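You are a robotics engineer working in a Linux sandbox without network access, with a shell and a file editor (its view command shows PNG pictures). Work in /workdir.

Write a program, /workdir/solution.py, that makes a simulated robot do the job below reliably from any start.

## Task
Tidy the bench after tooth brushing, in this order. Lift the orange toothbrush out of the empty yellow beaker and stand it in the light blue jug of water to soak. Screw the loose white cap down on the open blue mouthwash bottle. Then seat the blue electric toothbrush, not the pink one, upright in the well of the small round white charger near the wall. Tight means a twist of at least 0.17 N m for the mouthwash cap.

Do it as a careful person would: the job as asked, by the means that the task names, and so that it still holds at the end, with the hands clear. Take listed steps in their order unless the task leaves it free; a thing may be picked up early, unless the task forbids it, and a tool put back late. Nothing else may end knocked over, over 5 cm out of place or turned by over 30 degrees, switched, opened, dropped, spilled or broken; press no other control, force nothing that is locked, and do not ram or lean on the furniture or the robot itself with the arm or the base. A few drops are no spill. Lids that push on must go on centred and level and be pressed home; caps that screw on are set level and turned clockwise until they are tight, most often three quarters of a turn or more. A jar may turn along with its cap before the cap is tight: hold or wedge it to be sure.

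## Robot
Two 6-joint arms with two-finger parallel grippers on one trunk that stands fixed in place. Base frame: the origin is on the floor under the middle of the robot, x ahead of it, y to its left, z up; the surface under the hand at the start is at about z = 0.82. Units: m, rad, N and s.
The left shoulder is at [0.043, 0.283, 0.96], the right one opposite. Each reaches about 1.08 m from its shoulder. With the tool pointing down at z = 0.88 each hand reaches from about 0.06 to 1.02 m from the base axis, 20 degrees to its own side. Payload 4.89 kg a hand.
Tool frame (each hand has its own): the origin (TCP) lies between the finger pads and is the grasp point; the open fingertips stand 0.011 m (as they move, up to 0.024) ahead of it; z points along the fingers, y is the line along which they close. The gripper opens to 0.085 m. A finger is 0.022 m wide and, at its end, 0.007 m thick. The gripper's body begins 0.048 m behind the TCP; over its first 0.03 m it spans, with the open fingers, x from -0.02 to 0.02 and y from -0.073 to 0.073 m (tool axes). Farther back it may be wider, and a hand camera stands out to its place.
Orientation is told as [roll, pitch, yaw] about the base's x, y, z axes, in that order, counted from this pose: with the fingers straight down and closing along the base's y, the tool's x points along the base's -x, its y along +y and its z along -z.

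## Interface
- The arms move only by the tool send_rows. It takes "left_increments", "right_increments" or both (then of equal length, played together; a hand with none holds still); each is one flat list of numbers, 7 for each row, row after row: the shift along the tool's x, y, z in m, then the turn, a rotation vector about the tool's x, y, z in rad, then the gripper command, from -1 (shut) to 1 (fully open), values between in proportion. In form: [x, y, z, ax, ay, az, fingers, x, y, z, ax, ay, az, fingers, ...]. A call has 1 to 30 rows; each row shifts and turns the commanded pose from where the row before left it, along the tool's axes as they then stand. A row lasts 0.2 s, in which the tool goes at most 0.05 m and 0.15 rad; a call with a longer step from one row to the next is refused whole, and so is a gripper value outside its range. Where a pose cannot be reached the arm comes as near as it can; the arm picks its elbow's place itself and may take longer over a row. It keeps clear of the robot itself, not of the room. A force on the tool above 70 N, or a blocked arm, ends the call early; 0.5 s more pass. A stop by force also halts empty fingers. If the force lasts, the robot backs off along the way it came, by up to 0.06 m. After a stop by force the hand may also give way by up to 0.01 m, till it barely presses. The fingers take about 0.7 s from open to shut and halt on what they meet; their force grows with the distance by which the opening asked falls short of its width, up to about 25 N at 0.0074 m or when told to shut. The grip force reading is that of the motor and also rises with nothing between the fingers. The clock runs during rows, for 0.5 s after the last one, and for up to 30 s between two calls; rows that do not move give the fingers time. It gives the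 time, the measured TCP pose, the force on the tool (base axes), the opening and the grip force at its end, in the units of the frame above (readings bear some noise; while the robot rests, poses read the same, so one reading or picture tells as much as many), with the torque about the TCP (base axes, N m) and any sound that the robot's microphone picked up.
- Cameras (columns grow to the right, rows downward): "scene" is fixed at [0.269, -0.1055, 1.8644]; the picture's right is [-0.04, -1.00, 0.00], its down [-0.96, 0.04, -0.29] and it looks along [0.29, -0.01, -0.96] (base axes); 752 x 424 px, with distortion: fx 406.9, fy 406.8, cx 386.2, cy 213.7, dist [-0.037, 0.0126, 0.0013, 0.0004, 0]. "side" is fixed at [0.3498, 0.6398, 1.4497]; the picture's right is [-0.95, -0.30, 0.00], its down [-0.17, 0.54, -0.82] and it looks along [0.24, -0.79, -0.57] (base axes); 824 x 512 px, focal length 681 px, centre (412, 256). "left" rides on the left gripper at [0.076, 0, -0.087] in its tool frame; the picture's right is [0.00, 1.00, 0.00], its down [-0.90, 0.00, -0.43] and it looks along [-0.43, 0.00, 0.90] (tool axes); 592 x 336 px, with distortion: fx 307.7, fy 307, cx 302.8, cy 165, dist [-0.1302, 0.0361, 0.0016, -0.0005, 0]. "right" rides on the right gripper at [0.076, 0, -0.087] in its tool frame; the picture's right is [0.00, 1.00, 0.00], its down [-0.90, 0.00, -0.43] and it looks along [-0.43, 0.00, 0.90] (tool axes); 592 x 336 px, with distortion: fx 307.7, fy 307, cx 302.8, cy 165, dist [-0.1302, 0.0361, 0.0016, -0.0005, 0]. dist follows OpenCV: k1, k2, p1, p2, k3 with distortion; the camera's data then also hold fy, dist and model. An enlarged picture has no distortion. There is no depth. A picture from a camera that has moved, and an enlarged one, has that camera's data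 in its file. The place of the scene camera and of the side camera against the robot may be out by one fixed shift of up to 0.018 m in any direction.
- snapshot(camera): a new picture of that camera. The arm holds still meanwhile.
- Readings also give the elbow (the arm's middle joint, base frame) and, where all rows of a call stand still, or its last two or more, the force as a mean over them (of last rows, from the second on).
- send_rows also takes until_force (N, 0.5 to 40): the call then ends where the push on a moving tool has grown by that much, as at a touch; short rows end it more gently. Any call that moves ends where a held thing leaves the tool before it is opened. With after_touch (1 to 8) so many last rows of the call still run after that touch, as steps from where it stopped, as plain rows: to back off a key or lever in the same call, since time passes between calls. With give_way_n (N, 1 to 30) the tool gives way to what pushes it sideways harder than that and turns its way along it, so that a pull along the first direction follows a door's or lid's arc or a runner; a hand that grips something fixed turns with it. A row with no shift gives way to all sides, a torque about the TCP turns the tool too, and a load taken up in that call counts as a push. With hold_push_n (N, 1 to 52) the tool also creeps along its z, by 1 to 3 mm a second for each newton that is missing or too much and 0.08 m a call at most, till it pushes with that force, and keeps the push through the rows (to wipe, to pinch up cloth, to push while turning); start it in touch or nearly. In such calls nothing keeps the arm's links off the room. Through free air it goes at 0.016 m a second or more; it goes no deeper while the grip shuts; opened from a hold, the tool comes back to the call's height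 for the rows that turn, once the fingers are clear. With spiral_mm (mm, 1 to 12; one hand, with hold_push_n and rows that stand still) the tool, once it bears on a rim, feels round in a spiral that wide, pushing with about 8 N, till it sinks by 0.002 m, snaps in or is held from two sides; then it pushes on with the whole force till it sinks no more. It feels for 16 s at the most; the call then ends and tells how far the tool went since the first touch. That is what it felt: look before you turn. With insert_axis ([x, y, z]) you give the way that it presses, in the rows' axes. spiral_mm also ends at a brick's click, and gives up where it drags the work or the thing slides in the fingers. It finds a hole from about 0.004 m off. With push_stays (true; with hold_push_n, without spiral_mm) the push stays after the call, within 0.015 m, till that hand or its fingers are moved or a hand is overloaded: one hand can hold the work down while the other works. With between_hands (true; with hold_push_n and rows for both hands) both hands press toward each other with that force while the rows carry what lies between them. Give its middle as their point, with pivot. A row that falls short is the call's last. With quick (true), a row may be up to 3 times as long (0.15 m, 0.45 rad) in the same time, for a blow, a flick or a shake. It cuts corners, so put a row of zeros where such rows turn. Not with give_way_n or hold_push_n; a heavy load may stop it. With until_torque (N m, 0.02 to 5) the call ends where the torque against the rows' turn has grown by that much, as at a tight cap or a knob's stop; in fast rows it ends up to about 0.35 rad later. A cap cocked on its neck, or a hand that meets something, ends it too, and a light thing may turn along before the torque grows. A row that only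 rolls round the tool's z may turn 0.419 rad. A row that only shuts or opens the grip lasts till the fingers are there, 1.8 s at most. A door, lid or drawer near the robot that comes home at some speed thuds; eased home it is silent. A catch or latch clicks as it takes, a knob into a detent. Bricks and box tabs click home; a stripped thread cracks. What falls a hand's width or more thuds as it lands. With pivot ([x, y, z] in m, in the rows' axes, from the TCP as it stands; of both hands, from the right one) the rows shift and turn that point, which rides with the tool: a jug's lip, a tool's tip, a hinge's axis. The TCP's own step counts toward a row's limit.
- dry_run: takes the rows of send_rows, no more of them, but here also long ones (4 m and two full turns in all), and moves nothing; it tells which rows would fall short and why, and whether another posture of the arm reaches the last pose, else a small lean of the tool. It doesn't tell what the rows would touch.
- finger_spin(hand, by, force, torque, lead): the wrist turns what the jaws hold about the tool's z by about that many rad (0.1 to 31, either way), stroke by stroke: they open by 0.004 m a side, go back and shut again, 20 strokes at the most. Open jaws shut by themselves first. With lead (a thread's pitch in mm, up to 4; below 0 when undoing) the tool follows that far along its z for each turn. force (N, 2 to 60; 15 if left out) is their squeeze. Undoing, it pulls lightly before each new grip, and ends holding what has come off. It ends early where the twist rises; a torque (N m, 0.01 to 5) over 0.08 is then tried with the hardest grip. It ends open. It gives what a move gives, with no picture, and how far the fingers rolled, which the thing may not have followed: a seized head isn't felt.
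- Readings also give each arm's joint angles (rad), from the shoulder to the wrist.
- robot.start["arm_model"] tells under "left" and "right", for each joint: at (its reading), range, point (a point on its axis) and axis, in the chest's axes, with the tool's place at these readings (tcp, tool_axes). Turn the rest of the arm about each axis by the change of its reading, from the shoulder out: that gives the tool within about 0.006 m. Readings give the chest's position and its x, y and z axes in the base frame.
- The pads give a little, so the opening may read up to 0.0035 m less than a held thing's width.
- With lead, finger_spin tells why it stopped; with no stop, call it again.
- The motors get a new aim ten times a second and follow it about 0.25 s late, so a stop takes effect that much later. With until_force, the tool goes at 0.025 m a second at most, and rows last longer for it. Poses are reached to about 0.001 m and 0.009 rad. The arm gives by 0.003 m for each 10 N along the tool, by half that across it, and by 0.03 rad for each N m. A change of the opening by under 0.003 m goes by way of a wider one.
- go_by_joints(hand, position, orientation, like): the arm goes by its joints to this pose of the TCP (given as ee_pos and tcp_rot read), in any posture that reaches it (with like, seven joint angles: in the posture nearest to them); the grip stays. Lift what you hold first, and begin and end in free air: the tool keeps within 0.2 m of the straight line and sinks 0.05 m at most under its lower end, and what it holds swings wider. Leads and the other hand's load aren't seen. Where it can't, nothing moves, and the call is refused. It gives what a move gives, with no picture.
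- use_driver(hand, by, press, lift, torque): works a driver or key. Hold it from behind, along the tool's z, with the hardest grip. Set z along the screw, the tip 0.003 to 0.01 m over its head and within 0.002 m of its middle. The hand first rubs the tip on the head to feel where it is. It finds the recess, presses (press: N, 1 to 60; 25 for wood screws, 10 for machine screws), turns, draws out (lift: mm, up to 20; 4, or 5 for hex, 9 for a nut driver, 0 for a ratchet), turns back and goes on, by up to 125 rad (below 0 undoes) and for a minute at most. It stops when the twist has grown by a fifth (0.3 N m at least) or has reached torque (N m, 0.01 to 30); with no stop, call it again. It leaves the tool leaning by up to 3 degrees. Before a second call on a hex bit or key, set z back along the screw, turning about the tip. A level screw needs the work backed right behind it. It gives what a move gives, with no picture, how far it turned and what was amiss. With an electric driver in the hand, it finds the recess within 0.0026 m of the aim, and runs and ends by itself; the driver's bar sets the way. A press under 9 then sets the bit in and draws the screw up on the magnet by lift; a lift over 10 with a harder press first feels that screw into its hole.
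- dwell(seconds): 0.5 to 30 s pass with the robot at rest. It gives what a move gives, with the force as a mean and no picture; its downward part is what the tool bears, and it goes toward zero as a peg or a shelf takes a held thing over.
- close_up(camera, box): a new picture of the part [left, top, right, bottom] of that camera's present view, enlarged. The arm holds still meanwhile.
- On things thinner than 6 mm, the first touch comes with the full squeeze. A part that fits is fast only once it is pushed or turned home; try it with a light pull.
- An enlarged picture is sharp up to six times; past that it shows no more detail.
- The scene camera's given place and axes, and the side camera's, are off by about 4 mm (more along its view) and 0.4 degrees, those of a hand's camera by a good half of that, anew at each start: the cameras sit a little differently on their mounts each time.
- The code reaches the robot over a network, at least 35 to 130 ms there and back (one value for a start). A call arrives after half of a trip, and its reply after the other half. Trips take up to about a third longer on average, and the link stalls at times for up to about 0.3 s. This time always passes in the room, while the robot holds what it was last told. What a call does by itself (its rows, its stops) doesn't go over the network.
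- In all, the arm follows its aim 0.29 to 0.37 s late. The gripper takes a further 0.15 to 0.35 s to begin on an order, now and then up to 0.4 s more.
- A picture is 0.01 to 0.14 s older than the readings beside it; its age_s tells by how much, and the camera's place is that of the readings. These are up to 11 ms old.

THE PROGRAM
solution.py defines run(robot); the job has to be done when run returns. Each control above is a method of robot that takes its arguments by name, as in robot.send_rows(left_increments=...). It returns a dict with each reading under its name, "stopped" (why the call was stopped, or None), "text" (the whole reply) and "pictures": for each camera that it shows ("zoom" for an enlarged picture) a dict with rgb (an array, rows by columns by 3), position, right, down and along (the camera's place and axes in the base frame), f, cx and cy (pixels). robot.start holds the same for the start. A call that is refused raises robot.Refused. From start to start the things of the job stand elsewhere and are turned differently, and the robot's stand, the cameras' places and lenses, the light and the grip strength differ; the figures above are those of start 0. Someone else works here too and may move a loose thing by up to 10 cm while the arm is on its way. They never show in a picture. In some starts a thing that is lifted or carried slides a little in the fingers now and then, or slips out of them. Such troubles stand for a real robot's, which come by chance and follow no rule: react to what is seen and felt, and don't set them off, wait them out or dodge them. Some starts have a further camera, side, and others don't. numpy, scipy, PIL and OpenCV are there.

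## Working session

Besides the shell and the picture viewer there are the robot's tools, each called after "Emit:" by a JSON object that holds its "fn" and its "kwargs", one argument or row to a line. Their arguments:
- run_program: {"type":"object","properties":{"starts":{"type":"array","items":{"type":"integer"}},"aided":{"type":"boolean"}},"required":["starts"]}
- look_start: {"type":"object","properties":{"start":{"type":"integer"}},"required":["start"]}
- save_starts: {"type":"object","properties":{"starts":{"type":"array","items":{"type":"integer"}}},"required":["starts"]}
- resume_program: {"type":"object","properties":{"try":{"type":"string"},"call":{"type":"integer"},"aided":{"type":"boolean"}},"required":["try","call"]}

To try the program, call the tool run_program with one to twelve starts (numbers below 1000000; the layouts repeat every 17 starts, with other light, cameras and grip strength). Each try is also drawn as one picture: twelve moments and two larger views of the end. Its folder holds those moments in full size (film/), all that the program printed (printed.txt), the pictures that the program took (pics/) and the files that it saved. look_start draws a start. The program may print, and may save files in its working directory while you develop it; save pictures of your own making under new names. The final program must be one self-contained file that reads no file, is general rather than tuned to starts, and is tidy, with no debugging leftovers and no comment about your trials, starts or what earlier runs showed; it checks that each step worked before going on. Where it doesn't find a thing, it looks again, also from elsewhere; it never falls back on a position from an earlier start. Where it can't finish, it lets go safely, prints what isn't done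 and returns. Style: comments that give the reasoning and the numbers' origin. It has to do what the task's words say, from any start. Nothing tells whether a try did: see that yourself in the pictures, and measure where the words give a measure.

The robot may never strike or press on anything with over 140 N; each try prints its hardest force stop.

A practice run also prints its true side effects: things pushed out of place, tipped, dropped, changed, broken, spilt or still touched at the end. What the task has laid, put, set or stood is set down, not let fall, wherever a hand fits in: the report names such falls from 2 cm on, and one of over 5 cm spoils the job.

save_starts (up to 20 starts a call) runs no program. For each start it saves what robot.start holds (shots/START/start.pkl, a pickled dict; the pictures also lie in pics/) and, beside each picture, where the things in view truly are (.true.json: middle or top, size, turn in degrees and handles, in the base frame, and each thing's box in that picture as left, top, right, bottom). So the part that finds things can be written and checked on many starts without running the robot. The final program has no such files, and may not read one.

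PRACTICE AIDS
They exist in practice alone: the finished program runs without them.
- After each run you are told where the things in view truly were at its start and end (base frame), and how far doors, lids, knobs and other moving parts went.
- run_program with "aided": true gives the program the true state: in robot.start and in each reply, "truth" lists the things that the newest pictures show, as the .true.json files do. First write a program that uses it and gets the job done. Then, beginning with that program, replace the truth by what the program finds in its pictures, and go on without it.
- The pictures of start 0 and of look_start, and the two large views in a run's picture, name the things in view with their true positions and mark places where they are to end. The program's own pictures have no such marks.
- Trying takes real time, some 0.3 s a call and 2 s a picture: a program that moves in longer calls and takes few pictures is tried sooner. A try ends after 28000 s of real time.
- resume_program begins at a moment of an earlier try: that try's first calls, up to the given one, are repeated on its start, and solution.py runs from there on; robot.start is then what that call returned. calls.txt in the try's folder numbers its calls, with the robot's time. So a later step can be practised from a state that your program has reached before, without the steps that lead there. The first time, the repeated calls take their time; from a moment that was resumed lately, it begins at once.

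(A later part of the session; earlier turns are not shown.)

Emit:
{"fn": "run_program", "kwargs": {
  "starts": [115,364,353,309,401,402],
  "aided": true
}}

```text
start 115: the program ran to its end; ended at 552 s after 454 calls; force stops 0; side effects: none; picture: runs/036_start115/film.png
truly, at the start (base frame, m): toothbrush middle [0.45, -0.072, 0.918], turned -90.0 degrees; mouthwash bottle middle [0.528, 0.195, 0.874], turned 159.0 degrees; electric toothbrush middle [0.72, 0.2, 0.941], turned -90.0 degrees; toothbrush charger well top [0.819, 0.171, 0.834], turned -163.0 degrees; mouthwash cap middle [0.605, 0.22, 0.982], turned -90.0 degrees; nail polish cap middle [0.6, -0.05, 0.858], turned -90.0 degrees; wax pot middle [0.64, -0.222, 0.864], turned -110.0 degrees; nail polish bottle middle [0.6, -0.05, 0.837], turned -90.0 degrees; mouthwash bottle middle [0.605, 0.22, 0.904], turned -90.0 degrees; wax warmer dial middle [0.768, -0.195, 0.857], turned to 0.0 degrees (shut 0.0, open 180.0); hand soap pump middle [0.604, 0.1, 0.975], slid to -0.0 (shut 0.0, open 0.012); gel nail tip middle [0.69, -0.033, 0.849], turned -90.0 degrees; gel nail tip middle [0.69, -0.014, 0.849], turned -90.0 degrees; beaker middle [0.45, -0.07, 0.865], turned -90.0 degrees; nail lamp key middle [0.83, -0.045, 0.921], slid to -0.0 (shut 0.0, open 0.003); gel nail tip middle [0.69, 0.005, 0.849], turned -90.0 degrees
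truly, at the end (base frame, m): toothbrush middle [0.401, -0.338, 0.907], turned -112.0 degrees; mouthwash bottle middle [0.528, 0.195, 0.874], turned 159.0 degrees; electric toothbrush middle [0.818, 0.172, 0.955], turned -55.0 degrees; toothbrush charger well top [0.819, 0.171, 0.834], turned -163.0 degrees; water jug middle [0.393, -0.359, 0.895], turned -141.0 degrees; towel tongs middle [0.572, -0.605, 0.828], turned -90.0 degrees; folded glasses middle [0.6, 0.57, 0.841], turned -85.0 degrees; lipstick cap middle [0.59, -0.42, 0.871], turned -90.0 degrees; sprung arm of the tongs middle [0.598, -0.62, 0.828], turned to 12.0 degrees (shut 0.0, open 12.0)
truly, parts that move: wax warmer dial turns from 0 (shut) to 180 (open) degrees: 0 at the start, 0 to 0 on the way, 0 at the end; hand soap pump slides from 0 (shut) to 12 (open) mm: -0 at the start, -0 to -0 on the way, -0 at the end; nail lamp key slides from 0 (shut) to 3 (open) mm: -0 at the start, -0 to -0 on the way, -0 at the end; sprung arm of the tongs turns from 0 (shut) to 12 (open) degrees: 12 at the start, 12 to 12 on the way, 12 at the end; toothbrush key slides from 0 (shut) to 3 (open) mm: -0 at the start, -0 to -0 on the way, -0 at the end; sun cream flip lid turns from 0 (shut) to 150 (open) degrees: -0 at the start, -0 to -0 on the way, -0 at the end; hand cream flip lid turns from 0 (shut) to 150 (open) degrees: -0 at the start, -0 to -0 on the way, -0 at the end; makeup mirror head turns from 0 (shut) to 35 (open) degrees: -0 at the start, -0 to -0 on the way, -0 at the end
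DROPS {'orange toothbrush': 3}
  SLID orange toothbrush [122.7   5.7 169.5] t 167.7 w 0.0 ([0.401, -0.338, 0.907], -112.0, 90)
DROPPED orange toothbrush [ 0.4097 -0.3348  1.1852  1.26    0.648 ]
Trouble in standing the orange toothbrush in the jug: the right arm did not arrive: the held thing left the to
  SLID orange toothbrush [5.6 2.3 8.4] t 169.0 w 0.0 ([0.401, -0.338, 0.907], -112.0, 90)
DONE soak_brush 270.1 37
  SLID orange toothbrush [ -50.2 -407.6 -285.2] t 353.1 w 0.0297 ([0.401, -0.338, 0.907], -112.0, 90)
The cap is tight: it bore a twist of 0.28 N m.
DONE cap_bottle 429.2 41
DONE dock_brush 536.7 45
The bench is tidy.

start 364: the program ran to its end; ended at 661 s after 485 calls; force stops 0; side effects: none; picture: runs/036_start364/film.png
truly, at the start (base frame, m): toothbrush middle [0.5, -0.072, 0.918], turned -90.0 degrees; mouthwash bottle middle [0.574, 0.277, 0.874], turned 30.0 degrees; electric toothbrush middle [0.77, 0.2, 0.941], turned -90.0 degrees; toothbrush charger well top [1.026, 0.136, 0.834], turned 101.0 degrees; mouthwash cap middle [0.655, 0.22, 0.982], turned -90.0 degrees; mouthwash bottle middle [0.655, 0.22, 0.904], turned -90.0 degrees; hand soap pump middle [0.654, 0.1, 0.975], slid to -0.0 (shut 0.0, open 0.012); toothbrush key middle [0.753, 0.2, 0.92], slid to -0.0 (shut 0.0, open 0.003); beaker middle [0.5, -0.07, 0.865], turned -90.0 degrees; toothbrush key middle [0.753, 0.135, 0.92], slid to -0.0 (shut 0.0, open 0.003); hand soap bottle middle [0.665, 0.1, 0.886], turned -90.0 degrees; folded glasses middle [0.65, 0.57, 0.841], turned -85.0 degrees; nail polish cap middle [0.65, -0.05, 0.858], turned -90.0 degrees; comb middle [0.765, 0.46, 0.822], turned -82.0 degrees; mouthwash cap middle [0.47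, 0.08, 0.829], turned -90.0 degrees; wax pot middle [0.69, -0.222, 0.864], turned -110.0 degrees
truly, at the end (base frame, m): toothbrush middle [0.486, -0.454, 0.909], turned -146.0 degrees; mouthwash bottle middle [0.574, 0.277, 0.874], turned 30.0 degrees; electric toothbrush middle [1.028, 0.136, 0.955], turned 7.0 degrees; toothbrush charger well top [1.026, 0.136, 0.834], turned 101.0 degrees; water jug middle [0.467, -0.452, 0.895], turned 149.0 degrees
truly, parts that move: hand soap pump slides from 0 (shut) to 12 (open) mm: -0 at the start, -0 to -0 on the way, -0 at the end; toothbrush key slides from 0 (shut) to 3 (open) mm: -0 at the start, -0 to -0 on the way, -0 at the end; wax warmer dial turns from 0 (shut) to 180 (open) degrees: 0 at the start, 0 to 0 on the way, 0 at the end; sun cream flip lid turns from 0 (shut) to 150 (open) degrees: -0 at the start, -0 to -0 on the way, -0 at the end; hand cream flip lid turns from 0 (shut) to 150 (open) degrees: -0 at the start, -0 to -0 on the way, -0 at the end; baby oil flip cap turns from 0 (shut) to 150 (open) degrees: -0 at the start, -0 to -0 on the way, -0 at the end; nail lamp key slides from 0 (shut) to 3 (open) mm: -0 at the start, -0 to -0 on the way, -0 at the end; makeup mirror head turns from 0 (shut) to 35 (open) degrees: -0 at the start, -0 to -0 on the way, -0 at the end
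DROPS {'orange toothbrush': 4}
  SLID orange toothbrush [-9.9  1.2 -9.1] t 187.5 w 0.0115 ([0.486, -0.455, 0.909], -146.0, 63)
DROPPED orange toothbrush [ 0.4918 -0.452   0.9656  0.6246  0.655 ]
Trouble in standing the orange toothbrush in the jug: the orange toothbrush is not to be seen at the hand.
DONE soak_brush 380.1 39
The cap is tight: it bore a twist of 0.26 N m.
DONE cap_bottle 551.0 42
DONE dock_brush 645.6 45
The bench is tidy.

start 353: the program ran to its end; ended at 811 s after 782 calls; force stops 0; side effects: bench brush on the floor; picture: runs/036_start353/film.png
truly, at the start (base frame, m): toothbrush middle [0.45, -0.072, 0.918], turned -90.0 degrees; mouthwash bottle middle [0.528, 0.195, 0.874], turned 159.0 degrees; electric toothbrush middle [0.72, 0.2, 0.941], turned -90.0 degrees; toothbrush charger well top [0.819, 0.171, 0.834], turned -163.0 degrees; mouthwash cap middle [0.605, 0.22, 0.982], turned -90.0 degrees; mouthwash bottle middle [0.605, 0.22, 0.904], turned -90.0 degrees; wax pot middle [0.64, -0.222, 0.864], turned -110.0 degrees; hand soap pump middle [0.604, 0.1, 0.975], slid to -0.0 (shut 0.0, open 0.012); makeup sponge middle [0.605, -0.35, 0.834]; lipstick cap middle [0.59, -0.42, 0.871], turned -90.0 degrees; nail polish cap middle [0.6, -0.05, 0.858], turned -90.0 degrees; water jug middle [0.393, -0.359, 0.895], turned -141.0 degrees; toothbrush key middle [0.703, 0.2, 0.92], slid to -0.0 (shut 0.0, open 0.003); face cream lid middle [0.73, -0.37, 0.866], turned -90.0 degrees; wax warmer dial middle [0.768, -0.195, 0.857], turned to 0.0 degrees (shut 0.0, open 180.0); beaker middle [0.45, -0.07, 0.865], turned -90.0 degrees
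truly, at the end (base frame, m): toothbrush middle [0.249, -0.404, 0.007], turned -148.0 degrees; mouthwash bottle middle [0.528, 0.194, 0.874], turned 157.0 degrees; electric toothbrush middle [0.818, 0.172, 0.955], turned -56.0 degrees; toothbrush charger well top [0.819, 0.171, 0.834], turned -163.0 degrees; water jug middle [0.393, -0.359, 0.895], turned -141.0 degrees; towel tongs middle [0.572, -0.605, 0.828], turned -90.0 degrees; folded glasses middle [0.6, 0.57, 0.841], turned -85.0 degrees; lipstick cap middle [0.59, -0.42, 0.871], turned -90.0 degrees; sprung arm of the tongs middle [0.598, -0.62, 0.828], turned to 12.0 degrees (shut 0.0, open 12.0)
truly, parts that move: hand soap pump slides from 0 (shut) to 12 (open) mm: -0 at the start, -0 to -0 on the way, -0 at the end; toothbrush key slides from 0 (shut) to 3 (open) mm: -0 at the start, -0 to -0 on the way, -0 at the end; wax warmer dial turns from 0 (shut) to 180 (open) degrees: 0 at the start, 0 to 0 on the way, 0 at the end; sprung arm of the tongs turns from 0 (shut) to 12 (open) degrees: 12 at the start, 12 to 12 on the way, 12 at the end; sun cream flip lid turns from 0 (shut) to 150 (open) degrees: -0 at the start, -0 to -0 on the way, -0 at the end; nail lamp key slides from 0 (shut) to 3 (open) mm: -0 at the start, -0 to -0 on the way, -0 at the end; makeup mirror head turns from 0 (shut) to 35 (open) degrees: -0 at the start, -0 to -0 on the way, -0 at the end; straightener arm turns from -9 (shut) to 0 (open) degrees: -9 at the start, -9 to -9 on the way, -9 at the end
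DROPS {'orange toothbrush': 2}
  SLID orange toothbrush [628.3  10.6 941.4] t 154.6 w 0.0 ([0.249, -0.404, 0.007], -148.0, 0)
DROPPED orange toothbrush [ 0.3452 -0.3618  1.2031 -2.824   0.686 ]
Trouble in standing the orange toothbrush in the jug: the right arm did not arrive: the held thing left the to
Trouble in standing the orange toothbrush in the jug: the orange toothbrush is not to be seen.
Trouble in standing the orange toothbrush in the jug: the orange toothbrush is not to be seen.
Trouble in standing the orange toothbrush in the jug: the orange toothbrush is not to be seen.
  SLID orange toothbrush [-384.9 -435.2 -152. ] t 616.4 w 0.0296 ([0.249, -0.404, 0.007], -148.0, 0)
The cap is tight: it bore a twist of 0.28 N m.
DONE cap_bottle 696.2 88
DONE dock_brush 795.4 93
Not done: standing the orange toothbrush in the jug.

start 309: the program ran to its end; ended at 590 s after 473 calls; force stops 0; side effects: none; picture: runs/036_start309/film.png
truly, at the start (base frame, m): toothbrush middle [0.4, -0.072, 0.918], turned -90.0 degrees; mouthwash bottle middle [0.254, 0.132, 0.874], turned 116.0 degrees; electric toothbrush middle [0.67, 0.2, 0.941], turned -90.0 degrees; toothbrush charger well top [0.87, 0.169, 0.834], turned -85.0 degrees; steamer nozzle middle [0.861, 0.305, 1.056], turned to -0.0 degrees (shut 0.0, open 45.0); mouthwash cap middle [0.555, 0.22, 0.982], turned -90.0 degrees; UV start key middle [0.742, 0.455, 0.865], slid to -0.0 (shut 0.0, open 0.003); toothbrush key middle [0.653, 0.2, 0.92], slid to -0.0 (shut 0.0, open 0.003); steamer switch middle [0.731, 0.31, 0.836], turned to -9.0 degrees (shut -9.0, open 9.0); comb middle [0.665, 0.46, 0.822], turned -82.0 degrees; UV steriliser lid middle [0.824, 0.505, 0.898],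 turned to -0.0 degrees (shut 0.0, open 100.0); mouthwash bottle middle [0.555, 0.22, 0.904], turned -90.0 degrees; facial steamer middle [0.819, 0.305, 0.927], turned -90.0 degrees; toothbrush key middle [0.653, 0.135, 0.92], slid to -0.0 (shut 0.0, open 0.003); UV steriliser middle [0.81, 0.505, 0.855], turned -90.0 degrees; wax pot middle [0.59, -0.222, 0.864], turned -110.0 degrees
truly, at the end (base frame, m): toothbrush middle [0.384, -0.379, 0.909], turned 24.0 degrees; mouthwash bottle middle [0.253, 0.132, 0.874], turned 116.0 degrees; electric toothbrush middle [0.87, 0.17, 0.955], turned -6.0 degrees; toothbrush charger well top [0.87, 0.169, 0.834], turned -85.0 degrees; water jug middle [0.375, -0.372, 0.895], turned 165.0 degrees; towel tongs middle [0.522, -0.605, 0.828], turned -90.0 degrees; folded glasses middle [0.55, 0.57, 0.841], turned -85.0 degrees; lipstick cap middle [0.54, -0.42, 0.871], turned -90.0 degrees; sprung arm of the tongs middle [0.548, -0.62, 0.828], turned to 12.0 degrees (shut 0.0, open 12.0); lipstick middle [0.54, -0.42, 0.853], turned -90.0 degrees
truly, parts that move: steamer nozzle turns from 0 (shut) to 45 (open) degrees: -0 at the start, -0 to -0 on the way, -0 at the end; UV start key slides from 0 (shut) to 3 (open) mm: -0 at the start, -0 to -0 on the way, -0 at the end; toothbrush key slides from 0 (shut) to 3 (open) mm: -0 at the start, -0 to -0 on the way, -0 at the end; steamer switch turns from -9 (shut) to 9 (open) degrees: -9 at the start, -9 to -9 on the way, -9 at the end; UV steriliser lid turns from 0 (shut) to 100 (open) degrees: -0 at the start, -0 to -0 on the way, -0 at the end; wax warmer dial turns from 0 (shut) to 180 (open) degrees: 0 at the start, 0 to 0 on the way, 0 at the end; hand soap pump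 slides from 0 (shut) to 12 (open) mm: -0 at the start, -0 to -0 on the way, -0 at the end; makeup mirror head turns from 0 (shut) to 35 (open) degrees: -0 at the start, -0 to -0 on the way, -0 at the end
DROPS {'orange toothbrush': 3}
  SLID orange toothbrush [1.7 0.2 4.3] t 154.4 w 0.012 ([0.394, -0.301, 1.097], 58.0, 72)
  SLID orange toothbrush [ 90.    2.6 123. ] t 183.8 w 0.0 ([0.384, -0.379, 0.909], 24.0, 64)
DROPPED orange toothbrush [ 0.3768 -0.3803  1.1354 -2.8822  0.639 ]
  SLID orange toothbrush [43.8 -1.3 59.4] t 186.2 w 0.0 ([0.384, -0.379, 0.909], 24.0, 64)
Trouble in standing the orange toothbrush in the jug: the orange toothbrush is not to be seen at the hand.
DONE soak_brush 324.3 42
  SLID orange toothbrush [ 221.6  215.6 -297.5] t 401.8 w 0.029 ([0.384, -0.379, 0.909], 24.0, 64)
The cap is tight: it bore a twist of 0.28 N m.
DONE cap_bottle 468.1 44
DONE dock_brush 575.2 48
The bench is tidy.

start 401: the program ran to its end; ended at 982 s after 816 calls; force stops 0; side effects: none; picture: runs/036_start401/film.png
truly, at the start (base frame, m): toothbrush middle [0.45, -0.072, 0.918], turned -90.0 degrees; mouthwash bottle middle [0.35, 0.037, 0.874], turned 12.0 degrees; electric toothbrush middle [0.72, 0.2, 0.941], turned -90.0 degrees; toothbrush charger well top [0.812, 0.176, 0.834], turned -119.0 degrees; mouthwash cap middle [0.605, 0.22, 0.982], turned -90.0 degrees; hand soap pump middle [0.604, 0.1, 0.975], slid to -0.0 (shut 0.0, open 0.012); mouthwash bottle middle [0.605, 0.22, 0.904], turned -90.0 degrees; nail polish cap middle [0.6, -0.05, 0.858], turned -90.0 degrees; beaker middle [0.45, -0.07, 0.865], turned -90.0 degrees; wax pot middle [0.64, -0.222, 0.864], turned -110.0 degrees; toothbrush key middle [0.703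, 0.2, 0.92], slid to -0.0 (shut 0.0, open 0.003); nail polish bottle middle [0.6, -0.05, 0.837], turned -90.0 degrees; water jug middle [0.428, -0.408, 0.895], turned 3.0 degrees; makeup sponge middle [0.605, -0.35, 0.834]; toothbrush key middle [0.703, 0.135, 0.92], slid to -0.0 (shut 0.0, open 0.003); lipstick cap middle [0.59, -0.42, 0.871], turned -90.0 degrees
truly, at the end (base frame, m): toothbrush middle [0.416, -0.404, 0.908], turned -123.0 degrees; mouthwash bottle middle [0.351, 0.039, 0.874], turned 12.0 degrees; electric toothbrush middle [0.814, 0.177, 0.955], turned -57.0 degrees; toothbrush charger well top [0.812, 0.176, 0.834], turned -119.0 degrees; water jug middle [0.428, -0.408, 0.895], turned 3.0 degrees; towel tongs middle [0.572, -0.605, 0.828], turned -90.0 degrees; folded glasses middle [0.6, 0.57, 0.841], turned -85.0 degrees; lipstick cap middle [0.59, -0.42, 0.871], turned -90.0 degrees; sprung arm of the tongs middle [0.599, -0.62, 0.828], turned to 12.0 degrees (shut 0.0, open 12.0)
truly, parts that move: hand soap pump slides from 0 (shut) to 12 (open) mm: -0 at the start, -0 to -0 on the way, -0 at the end; toothbrush key slides from 0 (shut) to 3 (open) mm: -0 at the start, -0 to -0 on the way, -0 at the end; wax warmer dial turns from 0 (shut) to 180 (open) degrees: 0 at the start, 0 to 0 on the way, 0 at the end; sprung arm of the tongs turns from 0 (shut) to 12 (open) degrees: 12 at the start, 12 to 12 on the way, 12 at the end; baby oil flip cap turns from 0 (shut) to 150 (open) degrees: -0 at the start, -0 to -0 on the way, -0 at the end; nail lamp key slides from 0 (shut) to 3 (open) mm: -0 at the start, -0 to -0 on the way, -0 at the end; makeup mirror head turns from 0 (shut) to 35 (open) degrees: -0 at the start, -0 to -0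 on the way, -0 at the end; straightener arm turns from -9 (shut) to 0 (open) degrees: -9 at the start, -9 to -9 on the way, -9 at the end
DROPS {'orange toothbrush': 3}
Trouble in standing the orange toothbrush in the jug: there is no open place to lay the orange toothbrush down
Trouble in standing the orange toothbrush in the jug: there is no room to grip the orange toothbrush.
DROPPED orange toothbrush [ 0.4497 -0.0011  0.9801  1.5624 -0.773 ]
Trouble in standing the orange toothbrush in the jug: the right arm did not arrive: the held thing left the to
  SLID orange toothbrush [-105.     0.9  107.2] t 430.5 w 0.0 ([0.449, -0.071, 0.918], -90.0, 0)
  SLID orange toothbrush [ 148.2   -1.  -150.8] t 559.3 w 0.0119 ([0.45, -0.072, 0.918], -91.0, 0)
  SLID orange toothbrush [ 1.7 -0.   5.8] t 567.4 w 0.0119 ([0.468, -0.405, 1.174], -125.0, 88)
DONE soak_brush 619.1 78
The cap is tight: it bore a twist of 0.25 N m.
DONE cap_bottle 802.9 82
DONE dock_brush 968.9 88
The bench is tidy.

start 402: the program ran to its end; ended at 908 s after 817 calls; force stops 0; side effects: none; picture: runs/036_start402/film.png
truly, at the start (base frame, m): toothbrush middle [0.45, -0.072, 0.918], turned -90.0 degrees; mouthwash bottle middle [0.602, 0.3, 0.874], turned -122.0 degrees; electric toothbrush middle [0.72, 0.2, 0.941], turned -90.0 degrees; toothbrush charger well top [0.875, 0.175, 0.834], turned -90.0 degrees; mouthwash cap middle [0.605, 0.22, 0.982], turned -90.0 degrees; hand soap pump middle [0.604, 0.1, 0.975], slid to -0.0 (shut 0.0, open 0.012); mouthwash bottle middle [0.605, 0.22, 0.904], turned -90.0 degrees; toothbrush key middle [0.703, 0.2, 0.92], slid to -0.0 (shut 0.0, open 0.003); toothbrush key middle [0.703, 0.135, 0.92], slid to -0.0 (shut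 0.0, open 0.003); hand soap bottle middle [0.615, 0.1, 0.886], turned -90.0 degrees; beaker middle [0.45, -0.07, 0.865], turned -90.0 degrees; water jug middle [0.437, -0.281, 0.895], turned 177.0 degrees; nail polish cap middle [0.6, -0.05, 0.858], turned -90.0 degrees; electric toothbrush middle [0.72, 0.135, 0.941], turned -90.0 degrees; mouthwash cap middle [0.42, 0.08, 0.829], turned -90.0 degrees; nail polish bottle middle [0.6, -0.05, 0.837], turned -90.0 degrees
truly, at the end (base frame, m): toothbrush middle [0.398, -0.155, 0.827], turned -78.0 degrees; mouthwash bottle middle [0.602, 0.299, 0.874], turned -122.0 degrees; electric toothbrush middle [0.876, 0.174, 0.955], turned -20.0 degrees; toothbrush charger well top [0.875, 0.175, 0.834], turned -90.0 degrees; towel tongs middle [0.572, -0.605, 0.828], turned -90.0 degrees; folded glasses middle [0.6, 0.57, 0.841], turned -85.0 degrees; lipstick cap middle [0.59, -0.42, 0.871], turned -90.0 degrees; sprung arm of the tongs middle [0.599, -0.62, 0.828], turned to 12.0 degrees (shut 0.0, open 12.0)
truly, parts that move: hand soap pump slides from 0 (shut) to 12 (open) mm: -0 at the start, -0 to -0 on the way, -0 at the end; toothbrush key slides from 0 (shut) to 3 (open) mm: -0 at the start, -0 to -0 on the way, -0 at the end; sprung arm of the tongs turns from 0 (shut) to 12 (open) degrees: 12 at the start, 12 to 12 on the way, 12 at the end; sun cream flip lid turns from 0 (shut) to 150 (open) degrees: -0 at the start, -0 to -0 on the way, -0 at the end; nail lamp key slides from 0 (shut) to 3 (open) mm: -0 at the start, -0 to -0 on the way, -0 at the end; hand cream flip lid turns from 0 (shut) to 150 (open) degrees: -0 at the start, -0 to -0 on the way, -0 at the end; makeup mirror head turns from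 0 (shut) to 35 (open) degrees: -0 at the start, -0 to -0 on the way, -0 at the end; wax warmer dial turns from 0 (shut) to 180 (open) degrees: 0 at the start, 0 to 0 on the way, 0 at the end
DROPS {'orange toothbrush': 1}
  SLID orange toothbrush [-72.9  38.9 171.7] t 147.9 w 0.0001 ([0.398, -0.155, 0.827], -78.0, 0)
DROPPED orange toothbrush [ 0.4354 -0.0181  1.005   1.5709 -0.766 ]
Trouble in standing the orange toothbrush in the jug: the right arm did not arrive: the held thing left the to
  SLID orange toothbrush [-102.6    0.5  108.2] t 150.7 w 0.0001 ([0.398, -0.155, 0.827], -78.0, 0)
Trouble in standing the orange toothbrush in the jug: there is no room to grip the orange toothbrush.
Trouble in standing the orange toothbrush in the jug: there is no room to grip the orange toothbrush.
Trouble in standing the orange toothbrush in the jug: there is no room to grip the orange toothbrush.
  SLID orange toothbrush [  27.9 -253.2 -310.6] t 706.6 w 0.0295 ([0.398, -0.155, 0.827], -78.0, 0)
The cap is tight: it bore a twist of 0.28 N m.
DONE cap_bottle 786.0 93
DONE dock_brush 893.4 97
Not done: standing the orange toothbrush in the jug.
```

```bash
cd /workdir; head -120 runs/036_start401/dbg.txt | cut -c1-220
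```

```text
   left travel to [0.35 0.6  1.2 ] [0. 0.] gaps [0.04] t 0.0
DROPS {'orange toothbrush': 3}
   right travel to [ 0.35 -0.6   1.2 ] [0. 0.] gaps [0.04] t 2.8
   right travel to [ 0.371 -0.48   1.239] [ 0. -4.] gaps [0.04] t 6.4
   right travel to [ 0.371 -0.4    1.239] [ 0. -4.] gaps [0.04] t 8.3
   right travel to [ 0.371 -0.32   1.239] [ 0. -4.] gaps [0.04] t 9.9
   right travel to [ 0.371 -0.24   1.239] [ 0. -4.] gaps [0.04] t 11.7
   right travel to [ 0.371 -0.16   1.239] [ 0. -4.] gaps [0.04] t 13.4
   right travel to [ 0.371 -0.08   1.239] [ 0. -4.] gaps [0.04] t 15.0
   right travel to [0.371 0.    1.239] [ 0. -4.] gaps [0.04] t 17.0
   right travel to [0.667 0.    1.254] [0. 8.] gaps [0.04, 0.017] t 18.6
   right travel to [ 0.667 -0.08   1.254] [0. 8.] gaps [0.018] t 22.8
   right travel to [ 0.667 -0.16   1.254] [0. 8.] gaps [0.04] t 24.8
   right travel to [ 0.667 -0.24   1.254] [0. 8.] gaps [0.04] t 26.4
   right travel to [ 0.667 -0.32   1.254] [0. 8.] gaps [0.04] t 28.0
   right travel to [ 0.667 -0.4    1.254] [0. 8.] gaps [0.04] t 29.8
   right travel to [ 0.667 -0.48   1.254] [0. 8.] gaps [0.04] t 31.6
   right travel to [ 0.47  -0.345  1.181] [ 70. -11.] gaps [0.04] t 33.3
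   right travel to [ 0.47  -0.205  1.181] [-70. -11.] gaps [0.04] t 36.5
   calibrate 529 [-0.2  0.   1.7  0.  -1.2  3.1] 0.17
   right travel to [ 0.35 -0.6   1.2 ] [0. 0.] gaps [0.04] t 42.4
   left travel to [0.371 0.48  1.239] [ 0. -4.] gaps [0.04] t 49.3
   left travel to [0.371 0.4   1.239] [ 0. -4.] gaps [0.04] t 51.2
   left travel to [0.371 0.32  1.239] [ 0. -4.] gaps [0.04] t 53.0
   left travel to [0.371 0.24  1.239] [ 0. -4.] gaps [0.04] t 54.6
   left travel to [0.371 0.16  1.239] [ 0. -4.] gaps [0.04] t 56.4
   left travel to [0.371 0.08  1.239] [ 0. -4.] gaps [0.04] t 58.0
   left travel to [ 0.371 -0.     1.239] [ 0. -4.] gaps [0.04] t 59.5
   left travel to [ 0.667 -0.     1.254] [0. 8.] gaps [0.04, 0.017] t 61.1
   left travel to [0.667 0.08  1.254] [0. 8.] gaps [0.019] t 65.3
   left travel to [0.667 0.16  1.254] [0. 8.] gaps [0.04] t 67.1
   left travel to [0.667 0.24  1.254] [0. 8.] gaps [0.04] t 68.8
   left travel to [0.667 0.32  1.254] [0. 8.] gaps [0.04] t 70.4
   left travel to [0.667 0.4   1.254] [0. 8.] gaps [0.04] t 72.2
   left travel to [0.667 0.48  1.254] [0. 8.] gaps [0.04] t 74.0
   left travel to [0.47  0.345 1.181] [-70. -11.] gaps [0.04] t 75.6
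   left travel to [0.47  0.205 1.181] [ 70. -11.] gaps [0.04] t 79.0
   calibrate 1443 [-0.7  0.5 -1.4  2.2  3.7 -2.4] 0.11
   rod orange toothbrush 362 [[0.4638, -0.0045, 0.8781], [0.4289, -0.0206, 0.973]] len 0.102 std [0.0209 0.012  0.0022] skew 0.016
   rod electric toothbrush 1293 [[0.7174, 0.1985, 0.9779], [0.7209, 0.1999, 0.8199]] len 0.158 std [0.0413 0.008  0.0059] skew 0.003
  survey bottle [([0.35, 0.036, 0.928], 0.98)] ([0.35, 0.037, 0.874], 12.0, 0)
  survey cap [([0.419, 0.079, 0.838], 0.79), ([0.594, -0.347, 0.838], 0.56)] ([0.42, 0.08, 0.829], -90.0, 0)
  survey jug [([0.411, -0.413, 0.97], 0.92)] ([0.412, -0.409, 0.824], 3.0, None)
  survey charger [([0.811, 0.175, 0.86], 0.91), ([1.011, -0.392, 0.86], 0.62), ([1.016, 0.674, 0.86], 0.59)] ([0.812, 0.176, 0.834], -119.0, None)
  survey orange toothbrush [([0.446, -0.013, 0.926], None)] ([0.45, -0.072, 0.918], -90.0, 0)
  survey electric toothbrush [([0.719, 0.199, 0.899], None)] ([0.72, 0.2, 0.941], -90.0, 0)
  wall 1.0443326837519766
   left travel to [0.35 0.6  1.2 ] [0. 0.] gaps [0.04] t 85.0
   right travel to [ 0.429 -0.413  1.159] [  0. -22.] gaps [0.04] t 99.2
     fit jug [ 0.4116 -0.4093  0.0497] on 83 of 90
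   right travel to [ 0.397 -0.405  1.16 ] [-15. -12.] gaps [0.04] t 101.6
     fit jug [ 0.4114 -0.4096  0.05  ] on 78 of 90
  disc jug right [ 0.4115 -0.4094  0.97  ] miss 0.18 ([0.412, -0.409, 0.824], 3.0, None)
   right travel to [ 0.429 -0.414  1.16 ] [-15. -22.] gaps [0.04] t 103.5
  in rim 0 ([0.45, -0.072, 0.918], -90.0, 0)
   right travel to [0.355 0.012 1.089] [-15.  18.] gaps [0.04] t 105.3
   right travel to [0.471 0.079 1.089] [-105.   18.] gaps [0.04] t 108.9
   right travel to [ 0.538 -0.037  1.089] [165.  18.] gaps [0.04] t 112.5
   rod orange toothbrush 86 [[0.4516, -0.0518, 0.9086], [0.4508, 0.0146, 0.9127]] len 0.067 std [0.0194 0.0036 0.0009] skew 0.002
     mid_plane [-1.   1.5  0.6  1. ]
     mid_plane [-1.   -5.    0.47  1.  ]
     mid_plane [ 3.5  -4.    0.59  1.  ]
     fit_rod rank 2 of 3 miss 2.7
   right travel to [ 0.422 -0.104  1.089] [75. 18.] gaps [0.04] t 122.9
   rod orange toothbrush 354 [[0.4492, -0.1295, 0.9148], [0.4496, 0.0154, 0.9152]] len 0.145 std [0.0341 0.0053 0.0021] skew -0.064
     mid_plane [-1.5  -1.    0.86  1.  ]
     mid_plane [0.  0.5 0.7 1. ]
     mid_plane [0.   0.   0.75 1.  ]
     fit_rod rank 2 of 3 miss 0.7
     mid_plane [0.5  1.5  0.87 1.  ]
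     mid_plane [0.  0.5 0.7 1. ]
     mid_plane [0.   0.   0.76 1.  ]
     fit_rod rank 2 of 3 miss 0.9
  rod orange toothbrush [ 0.4495 -0.1636  0.9132  0.4492 -0.0726  0.9147  0.449   0.0184  0.9162] ([0.45, -0.072, 0.918], -90.0, 0)
    grip 0.008 [ 90. -44.] -0.002 stand 0.044
    grip 0.013 [ 90. -44.] -0.002 stand 0.044
    grip 0.008 [ 90. -29.] -0.002 stand 0.044
    grip 0.013 [ 90. -29.] -0.002 stand 0.044
    grip 0.008 [ 90. -14.] -0.002 stand 0.044
    grip 0.013 [ 90. -14.] -0.002 stand 0.044
   right travel to [ 0.449 -0.125  0.987] [90.  1.] gaps [0.04] t 126.8
     mid_plane [-0.5  -1.5   0.74  1.  ]
  stays orange toothbrush [-0.0007 -0.0012] [-0.      0.006   0.0001] ([0.45, -0.072, 0.918], -90.0, 0)
Trouble in standing the orange toothbrush in the jug: there is no open place to lay the orange toothbrush down.
   right travel to [ 0.449 -0.124  0.986] [90.  1.] gaps [0.04] t 138.8
   stopped: stopped in row 23 (right hand): the force on the tool changed by as much as was asked; the commanded pose now lies on the row's line, as far along as 
   right travel to [ 0.35 -0.6   1.2 ] [0. 0.] gaps [0.04, 0.04] t 160.5
   right travel to [ 0.371 -0.48   1.239] [ 0. -4.] gaps [0.04] t 165.3
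   right travel to [ 0.371 -0.4    1.239] [ 0. -4.] gaps [0.04] t 167.2
   right travel to [ 0.371 -0.32   1.239] [ 0. -4.] gaps [0.04] t 169.0
   right travel to [ 0.371 -0.24   1.239] [ 0. -4.] gaps [0.04] t 170.6
   right travel to [ 0.371 -0.16   1.239] [ 0. -4.] gaps [0.04] t 172.2
   right travel to [ 0.371 -0.08   1.239] [ 0. -4.] gaps [0.04] t 173.7
   right travel to [0.371 0.    1.239] [ 0. -4.] gaps [0.04] t 175.5
   right travel to [0.667 0.    1.254] [0. 8.] gaps [0.04, 0.017] t 177.3
   right travel to [ 0.667 -0.08   1.254] [0. 8.] gaps [0.015] t 181.6
   right travel to [ 0.667 -0.16   1.254] [0. 8.] gaps [0.04] t 183.6
   right travel to [ 0.667 -0.24   1.254] [0. 8.] gaps [0.04] t 185.3
   right travel to [ 0.667 -0.32   1.254] [0. 8.] gaps [0.04] t 186.9
   right travel to [ 0.667 -0.4    1.254] [0. 8.] gaps [0.04] t 188.7
   right travel to [ 0.667 -0.48   1.254] [0. 8.] gaps [0.04] t 190.5
   right travel to [ 0.47  -0.345  1.181] [ 70. -11.] gaps [0.04] t 192.3
   right travel to [ 0.47  -0.205  1.181] [-70. -11.] gaps [0.04] t 195.4
   right travel to [ 0.35 -0.6   1.2 ] [0. 0.] gaps [0.04] t 201.3
   left travel to [0.371 0.48  1.239] [ 0. -4.] gaps [0.04] t 207.6
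   left travel to [0.371 0.4   1.239] [ 0. -4.] gaps [0.04] t 209.5
   left travel to [0.371 0.32  1.239] [ 0. -4.] gaps [0.04] t 211.1
   left travel to [0.371 0.24  1.239] [ 0. -4.] gaps [0.04] t 212.7
   left travel to [0.371 0.16  1.239] [ 0. -4.] gaps [0.04] t 214.5
   left travel to [0.371 0.08  1.239] [ 0. -4.] gaps [0.04] t 216.4
   left travel to [ 0.371 -0.     1.239] [ 0. -4.] gaps [0.04] t 218.2
   left travel to [ 0.667 -0.     1.254] [0. 8.] gaps [0.04, 0.017] t 219.9
   left travel to [0.667 0.08  1.254] [0. 8.] gaps [0.016] t 224.1
   left travel to [0.667 0.16  1.254] [0. 8.] gaps [0.04] t 226.1
   left travel to [0.667 0.24  1.254] [0. 8.] gaps [0.04] t 227.9
   left travel to [0.667 0.32  1.254] [0. 8.] gaps [0.04] t 229.7
   left travel to [0.667 0.4   1.254] [0. 8.] gaps [0.04] t 231.2
   left travel to [0.667 0.48  1.254] [0. 8.] gaps [0.04] t 233.1
   left travel to [0.47  0.345 1.181] [-70. -11.] gaps [0.04] t 234.7
   left travel to [0.47  0.205 1.181] [ 70. -11.] gaps [0.04] t 237.9
```

```bash
cd /workdir; cat dev/p1_motion.py | sed -n 1,400p
```

```text
"""Tidy the bench after tooth brushing.

The hand cameras first survey the bench; their pictures give the rough places of the
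things and a map of all else, round which every move is planned. Then, in this order:

1. The orange toothbrush is lifted off the beaker and lowered into the jug till it stands.
2. One hand holds the open mouthwash bottle while the other sets the cap on it and turns
   it till the wrists feel the twist that counts as tight; a light pull proves the thread.
3. The blue electric toothbrush is lowered into the charger's well till it stands.

Each thing is measured again close up just before it is gripped or entered, since someone
may have moved it, and a held brush is measured too, since it may slide in the fingers.
A step that fails puts back what it holds and is tried again after a new survey.
Units are m, rad, N and s, in the robot's base frame.
"""
import contextlib
import functools
import itertools
import re
from typing import NamedTuple

import cv2
import numpy as np
from scipy import ndimage
from scipy.optimize import least_squares
from scipy.sparse.csgraph import dijkstra
from scipy.spatial import KDTree
from scipy.spatial.distance import cdist
from scipy.spatial.transform import Rotation

# ---------------------------------------------------------------------------
# Geometry. A pose is (x, y, z, yaw, pitch): the fingers always close along a
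# level line. Pitch 0 points them down; a positive pitch points them toward the
# heading `yaw` with the camera underneath, a negative one away from it with
# the camera on top.
# ---------------------------------------------------------------------------
deg = np.radians
UP = np.array([0.0, 0.0, 1.0])
FINGERS_DOWN = np.diag([-1.0, 1.0, -1.0])
BENCH = 0.82                                # height of the bench, from the brief
FULL_OPEN = 0.085
CAMERA_AT = np.array([0.076, 0.0, -0.087])  # hand camera in the tool frame
CAMERA_SQUINT = deg(25.5)                   # its view leans this far toward the fingers


class Trouble(Exception):
    """A step did not go as planned; the message says what was seen or felt."""


def unit(v):
    v = np.asarray(v, float)
    return v / np.linalg.norm(v, axis=-1, keepdims=True)


def turn(axis, angle):
    """Rotation matrix about an axis, or a stack of them for an array of angles."""
    return Rotation.from_rotvec(np.multiply.outer(angle, np.asarray(axis, float))).as_matrix()


def angle_about(axis, a, b):
    """The signed turn about `axis` that takes a to b."""
    def dot(u, v):
        return np.sum(u * v, -1)
    return np.arctan2(dot(np.cross(a, b), axis), dot(a, b) - dot(a, axis) * dot(b, axis))


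def wrap(angle):
    return (angle + np.pi) % (2 * np.pi) - np.pi


def heading(angle):
    return np.array([np.cos(angle), np.sin(angle), 0.0])


def bearing(v):
    return np.arctan2(v[1], v[0])


def apart(a, b):
    """Level distance between two places."""
    return float(np.hypot(a[0] - b[0], a[1] - b[1]))


def make_pose(point, yaw, pitch):
    return np.array([*point, yaw, pitch], float)


def tool_axes(pose):
    pose = np.asarray(pose)
    return turn(UP, pose[..., 3]) @ turn([0, 1, 0], -pose[..., 4]) @ FINGERS_DOWN


def shifted(pose, by):
    return pose + np.concatenate([by, np.zeros_like(by)[..., :2]], -1)


def raised(pose, by):
    return shifted(pose, by * UP)


def backed(pose, by):
    """The pose drawn back along its own fingers."""
    return shifted(pose, -by * tool_axes(pose)[..., 2])


def camera_axes(pose):
    """Columns: the hand picture's right, its down, and the line of sight."""
    return tool_axes(pose) @ turn([0, 1, 0], -CAMERA_SQUINT) @ turn(UP, np.pi / 2)


def view_pose(target, distance, yaw, slant):
    """The hand camera looks at `target`, its view slanted off plumb toward `yaw`."""
    pose = make_pose(target, yaw, slant - CAMERA_SQUINT)
    sight = np.sin(slant) * heading(yaw) - np.cos(slant) * UP
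    return shifted(pose, -distance * sight - tool_axes(pose) @ CAMERA_AT)


def dense(way, step, swing):
    """Poses along straight legs through `way`, at most `step` m and `swing` rad apart."""
    out = [way[0]]
    for a, b in zip(way, way[1:]):
        count = max(np.linalg.norm((b - a)[:3]) / step, np.linalg.norm((b - a)[3:]) / swing)
        out.extend(np.linspace(a, b, int(np.ceil(max(count, 1))) + 1)[1:])
    return np.array(out)


# ---------------------------------------------------------------------------
# Clearance. The robot is a cloud of balls (x, y, z, radius); the things on the
# bench are upright posts (x, y, radius, top).
# ---------------------------------------------------------------------------
ROOMY = 0.04        # a gap beyond which more is no better
ENOUGH = 0.018      # a gap at which a place is as good as one in the open
NARROW = 0.004      # the least gap to pass: a little more than the map's error


def beads(a, b, radius, gap=None):
    count = int(np.linalg.norm(np.subtract(b, a)) / (gap or 0.8 * radius)) + 2
    return np.c_[np.linspace(a, b, count), np.full(count, radius)]


def dots(points):
    """Each point as a cloud of one ball of no size."""
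    return np.c_[points, np.zeros(len(points))][:, None]


def fingertip(width):
    """How far the tips stand ahead of the TCP: the linkage swings them forward as it shuts."""
    return np.interp(width, [0.03, 0.04, 0.06, 0.085], [0.024, 0.023, 0.019, 0.011])


@functools.lru_cache
def hand_balls(width):
    """The hand's outline in the tool frame, as measured in side and front views of it."""
    tip, half = fingertip(width), width / 2
    parts = [beads([0, 0, -0.125], [0, 0, -0.2], 0.042),              # body and flange
             beads([0, -0.022, -0.072], [0, 0.022, -0.072], 0.026),    # palm
             beads([-0.044, 0, -0.098], [-0.044, 0, -0.106], 0.024),   # cable box
             beads([0.04, 0, -0.12], [0.07, 0, -0.105], 0.008, 0.015),  # camera stalk
             [[0.081, 0, -0.098, 0.021]]]                              # camera
    for side in (1, -1):
        for x in (-0.005, 0.005):
            pad, root = [x, side * (half + 0.006), tip - 0.006], [x, side * (half + 0.007), tip - 0.036]
            joint, knuckle = [x, side * (half + 0.022), tip - 0.05], [x, side * 0.058, tip - 0.092]
            parts += [beads(pad, root, 0.007, 0.011), beads(joint, knuckle, 0.012, 0.015),
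                      [[x, side * (half + 0.007), tip - 0.048, 0.012]]]
    return np.vstack(parts)


def place(balls, origins, axes):
    """The balls carried to each of a stack of frames."""
    centres = np.einsum('nij,kj->nki', axes, balls[:, :3]) + origins[:, None]
    return np.concatenate([centres, np.broadcast_to(balls[:, 3:], centres.shape[:2] + (1,))], 2)


def nearby(balls, places, radii):
    """Which places come within ROOMY of the box around the balls; the rest need no test."""
    corners = balls.reshape(-1, 4)[:, :places.shape[1]]
    reach = (radii + balls[..., 3].max() + ROOMY)[:, None]
    return ((places > corners.min(0) - reach) & (places < corners.max(0) + reach)).all(1)


def gap_to_posts(balls, posts):
    posts = np.array(posts, float).reshape(-1, 4)
    x, y, radius, top = posts[nearby(balls, posts[:, :2], posts[:, 2])].T
    side, over = np.hypot(balls[..., :1] - x, balls[..., 1:2] - y) - radius, balls[..., 2:3] - top
    gap = np.where((side > 0) & (over > 0), np.hypot(side, over), np.maximum(side, over))
    return (gap - balls[..., 3:]).min((-1, -2), initial=ROOMY)


def gap_to_balls(balls, others):
    others = others[nearby(balls, others[:, :3], others[:, 3])]
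    gaps = cdist(balls.reshape(-1, 4)[:, :3], others[:, :3])
    gaps -= others[:, 3]
    return (gaps.min(1, initial=1).reshape(balls.shape[:-1]) - balls[..., 3]).min(-1, initial=ROOMY)


def clusters(points, cell, least):
    """The groups of at least `least` points whose cells touch, the largest first."""
    if len(points) < least:
        return []
    cells = ((points - points.min(0)) / cell).astype(int)
    filled = np.zeros(cells.max(0) + 1, bool)
    filled[tuple(cells.T)] = True
    labels = ndimage.label(filled, np.ones((3, 3, 3)))[0][tuple(cells.T)]
    sizes = np.bincount(labels)
    return [points[labels == label] for label in np.argsort(-sizes) if sizes[label] >= least]


class Linkage:
    """One arm's kinematics, from the arm_model that the robot gives."""
    JOINTS = [0, 1, 3, 4, 5, 6]             # the third of the seven readings is a dummy

    def __init__(self, model, chest):
        self.home, self.limits = np.array(model['at'])[self.JOINTS], np.array(model['range'])[self.JOINTS]
        self.points = p = np.array(model['point'])[self.JOINTS] + chest
        self.axes = a = unit(np.array(model['axis'])[self.JOINTS])
        self.tcp = np.array(model['tcp']) + chest
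        self.tool = Rotation.from_matrix(np.array(model['tool_axes']).T).as_matrix()
        self.wrist = w = p[4] + a[4] * ((p[5] - p[4]) @ a[4])    # where the last two axes cross
        elbow = p[2] + a[1] * ((p[1] - p[2]) @ a[1])

        def beyond(start, end):             # a joint's housing ends past the crossing of the axes
            return end + 0.018 * unit(end - start)
        # Upper arm and forearm are drawn as wide as the berth that the robot itself gives them.
        self.links = {1: np.vstack([beads(p[1], elbow, 0.1, 0.04), beads(elbow, p[2], 0.1, 0.04)]),
                      2: beads(p[2], p[3], 0.055),
                      3: beads(beyond(p[4], p[3]), p[4], 0.046),
                      4: np.vstack([beads(beyond(w, p[4]), w, 0.046), beads(p[5], beyond(p[5], w), 0.046)])}

    def balls(self, joints):
        axes, origins, out = np.tile(np.eye(3), (len(joints), 1, 1)), np.zeros((len(joints), 3)), []
        for i in range(5):
            step = turn(self.axes[i], joints[:, i] - self.home[i])
            origins = origins + np.einsum('nij,nj->ni', axes, self.points[i] - step @ self.points[i])
            axes = axes @ step
            if i in self.links:
                out.append(place(self.links[i], origins, axes))
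        return np.concatenate(out, 1)

    def solve(self, poses):
        """Joint angles for the poses in the posture of the start, and the room each has to spare."""
        p, a, across = self.points, self.axes, self.axes[1]

        def flat(v, axis):
            return v - np.multiply.outer(v @ axis, axis)
        spin = tool_axes(poses) @ self.tool.T
        # The wrist keeps a fixed offset from the plane of the arm, which gives the first joint.
        wrist = poses[:, :3] + spin @ (self.wrist - self.tcp) - p[0]
        offset = across @ (self.wrist - p[0]) / np.linalg.norm(flat(wrist, a[0]), axis=1)
        side = np.sign(angle_about(a[0], across, self.wrist - p[0]))
        base = angle_about(a[0], across, wrist) - side * np.arccos(offset.clip(-1, 1))
        undo = turn(a[0], -base)
        wrist, spin = np.einsum('nij,nj->ni', undo, wrist) + p[0], undo @ spin
        # The next three joints are parallel: their sum points the fifth axis square to the tool.
        total = angle_about(across, np.cross(across, a[5]), np.cross(across, spin @ a[5]))
        reach = flat(wrist - turn(across, total) @ (self.wrist - p[4]) - p[1], across)
        upper, fore = flat(p[2] - p[1], across), flat(p[4] - p[2], across)
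        bend = angle_about(across, upper, fore)
        cosine = (np.sum(reach ** 2, 1) - upper @ upper - fore @ fore) / (2 * np.sqrt(upper @ upper * (fore @ fore)))
        elbow = np.sign(bend) * np.arccos(cosine.clip(-1, 1)) - bend
        shoulder = angle_about(across, upper + turn(across, elbow) @ fore, reach)
        spin = turn(across, -total) @ spin
        fifth = angle_about(a[4], a[5], spin @ a[5])
        sixth = angle_about(a[5], a[4], turn(a[4], -fifth) @ spin @ a[4])
        joints = self.home + np.c_[base, shoulder, elbow * np.sign(across @ a[2]),
                                   (total - shoulder - elbow) * np.sign(across @ a[3]), fifth, sixth]
        middle = self.limits.mean(1)
        joints = wrap(joints - middle) + middle
        # Stay off the stops and off the singular postures: wrist over the base, fifth
        # joint straight, elbow straight. An angle counts as it would 0.3 m from its joint.
        stops = np.minimum(joints - self.limits[:, 0], self.limits[:, 1] - joints).min(1)
        angle = np.min([stops - 0.1, 0.75 - np.abs(offset), np.abs(np.sin(joints[:, 4])) - 0.22], 0)
        stretch = np.linalg.norm(upper) + np.linalg.norm(fore) - np.linalg.norm(reach, axis=1)
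        return joints, np.minimum(0.3 * angle, stretch - 0.005)

    def unwound(self, poses):
        """The poses with their yaw counted as the wrist rolls, so that no turn between them passes its stop."""
        rolled = (self.solve(poses)[0] - self.home)[:, [0, 5]] @ (self.axes[[0, 5]] @ UP)
        rolled += bearing(self.tool[:, 1]) - np.pi / 2
        return np.c_[poses[:, :3], rolled + wrap(poses[:, 3] - rolled), poses[:, 4]]


class Room:
    """What stands where: a map of the bench, and named posts for the things of the job."""
    CELL, CORNER, SHAPE = 0.006, np.array([0.05, -0.84, BENCH]), (195, 281, 70)
    MAST = (-0.02, 0.0, 0.06, 2.0)          # the robot's own camera mast

    def __init__(self):
        self.posts, self.points = {}, np.zeros((0, 3))
        self.wall, self.distance = np.inf, np.ones((1, 1, 1))

    def reset(self, points):
        """Begin anew with the points of a survey; the farthest of them lie on the wall."""
        self.posts, self.points = {}, points
        self.wall = np.median(points[points[:, 0] > np.percentile(points[:, 0], 99.5) - 0.04, 0])

    def stand(self, thing, spot):
        self.posts[thing.name] = [(*spot[:2], *post) for post in thing.outline]

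    def lay(self, rod, line):
        self.posts[rod.name] = [(x, y, r, z + r) for x, y, z, r in line.balls(rod)]

    def chart(self):
        """Map the points that belong to no named post; all that lies under a point counts as solid."""
        posts = [post for group in self.posts.values() for post in group]
        gaps = np.concatenate([gap_to_posts(dots(part), posts) for part in np.array_split(self.points, 30)])
        # Matching smears a thing's edge by up to 0.012 m, and raises the bench a little beside it.
        points = self.points[gaps > np.where(self.points[:, 2] < BENCH + 0.03, 0.03, 0.012)]
        # The stray points that are left come in specks of half the size of a brush head at most.
        self.points = points = np.vstack(clusters(points, 0.006, 60))
        cells = np.round((points - self.CORNER) / self.CELL).astype(int)
        cells = cells[((cells >= 0) & (cells < self.SHAPE)).all(1)]
        tops = np.full(self.SHAPE[:2], -1)
        np.maximum.at(tops, tuple(cells[:, :2].T), cells[:, 2])
        # The nearest solid cell lies in a cell's own layer or in one below.
        layers = np.arange(self.SHAPE[2], dtype=np.float32)
        level = np.dstack([cv2.distanceTransform(np.uint8(tops < z), cv2.DIST_L2, cv2.DIST_MASK_PRECISE)
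                           for z in layers])
        self.distance = self.CELL * np.dstack([np.hypot(level[..., :n], z - layers[:n]).min(2)
                                               for n, z in enumerate(layers, 1)])

    def gap(self, balls, skip=()):
        cells = np.moveaxis((balls[..., :3] - self.CORNER) / self.CELL, -1, 0)
        gap = (ndimage.map_coordinates(self.distance, cells, order=1, mode='nearest') - balls[..., 3]).min(-1)
        posts = [post for name, group in self.posts.items() if name not in skip for post in group]
        gap = np.minimum(gap, gap_to_posts(balls, [self.MAST, *posts]))
        if 'bench' not in skip:
            # The bench's height is known far better than the places of the things.
            gap = np.minimum(gap, (balls[..., 2] - balls[..., 3]).min(-1) - BENCH + 0.015)
        # The shelf stands 0.12 m out from the wall, its underside 0.43 m above the bench. It is
        # drawn larger, since the wall's points are the farthest seen and lie up to 0.012 m too deep.
        to_wall = self.wall - balls[..., 0]
        to_shelf = np.hypot((to_wall - 0.135).clip(0), (BENCH + 0.425 - balls[..., 2]).clip(0))
        return np.minimum(gap, (np.minimum(to_wall, to_shelf) - balls[..., 3]).min(-1))


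# ---------------------------------------------------------------------------
# Motion
# ---------------------------------------------------------------------------
class Link:
    """The line to the robot, with its newest readings."""

    def __init__(self, robot):
        self.robot, self.readings = robot, robot.start

    def call(self, name, **arguments):
        try:
            reply = getattr(self.robot, name)(**arguments)
        except self.robot.Refused as refusal:
            raise Trouble(f'{name} was refused: {refusal}') from refusal
        if 'left_ee_pos' in reply:
            self.readings = reply
        #DBG
        if reply.get('stopped'): print('   stopped:', reply['stopped'][:150])
        note_truth(reply); watch(self)
        #END
        return reply


class Arm:
    def __init__(self, name, link, room):
        self.name, self.link, self.room = name, link, room
        start = link.robot.start
        self.linkage = Linkage(start['arm_model'][name], np.array(start['chest position']))
        self.asked = FULL_OPEN      # the opening last commanded
        self.load = None            # balls of the held thing in the tool frame
        self.gauge = 0.0            # its width between the pads when they were noted
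        self.other = None
        self.trail = []             # the stations passed since it last stood in its berth
        self.mount = np.zeros(6)    # the camera's shift and turn off its stated place
        self.tint = None            # the bench's colour in this camera
        self.side = 1 if name == 'left' else -1

    def read(self, what):
        return np.array(self.link.readings[f'{self.name}_{what}'], float)

    @property
    def width(self):
        return float(self.read('width'))

    @property
    def axes(self):
        return Rotation.from_euler('xyz', self.read('tcp_rot')).as_matrix() @ FINGERS_DOWN

    @property
    def pose(self):
        _, closing, along = self.axes.T
        yaw = bearing(closing) - np.pi / 2
        return make_pose(self.read('ee_pos'), wrap(yaw), np.arctan2(along @ heading(yaw), -along[2]))

    def to_tool(self, point):
        return (np.asarray(point) - self.read('ee_pos')) @ self.axes

    def to_base(self, point):
        return self.read('ee_pos') + np.asarray(point) @ self.axes.T

    # ----- planning -----
    def body(self, poses, width):
        """Balls of the arm and hand at each pose, and the room that the arm itself leaves there."""
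        joints, spare = self.linkage.solve(poses)
```

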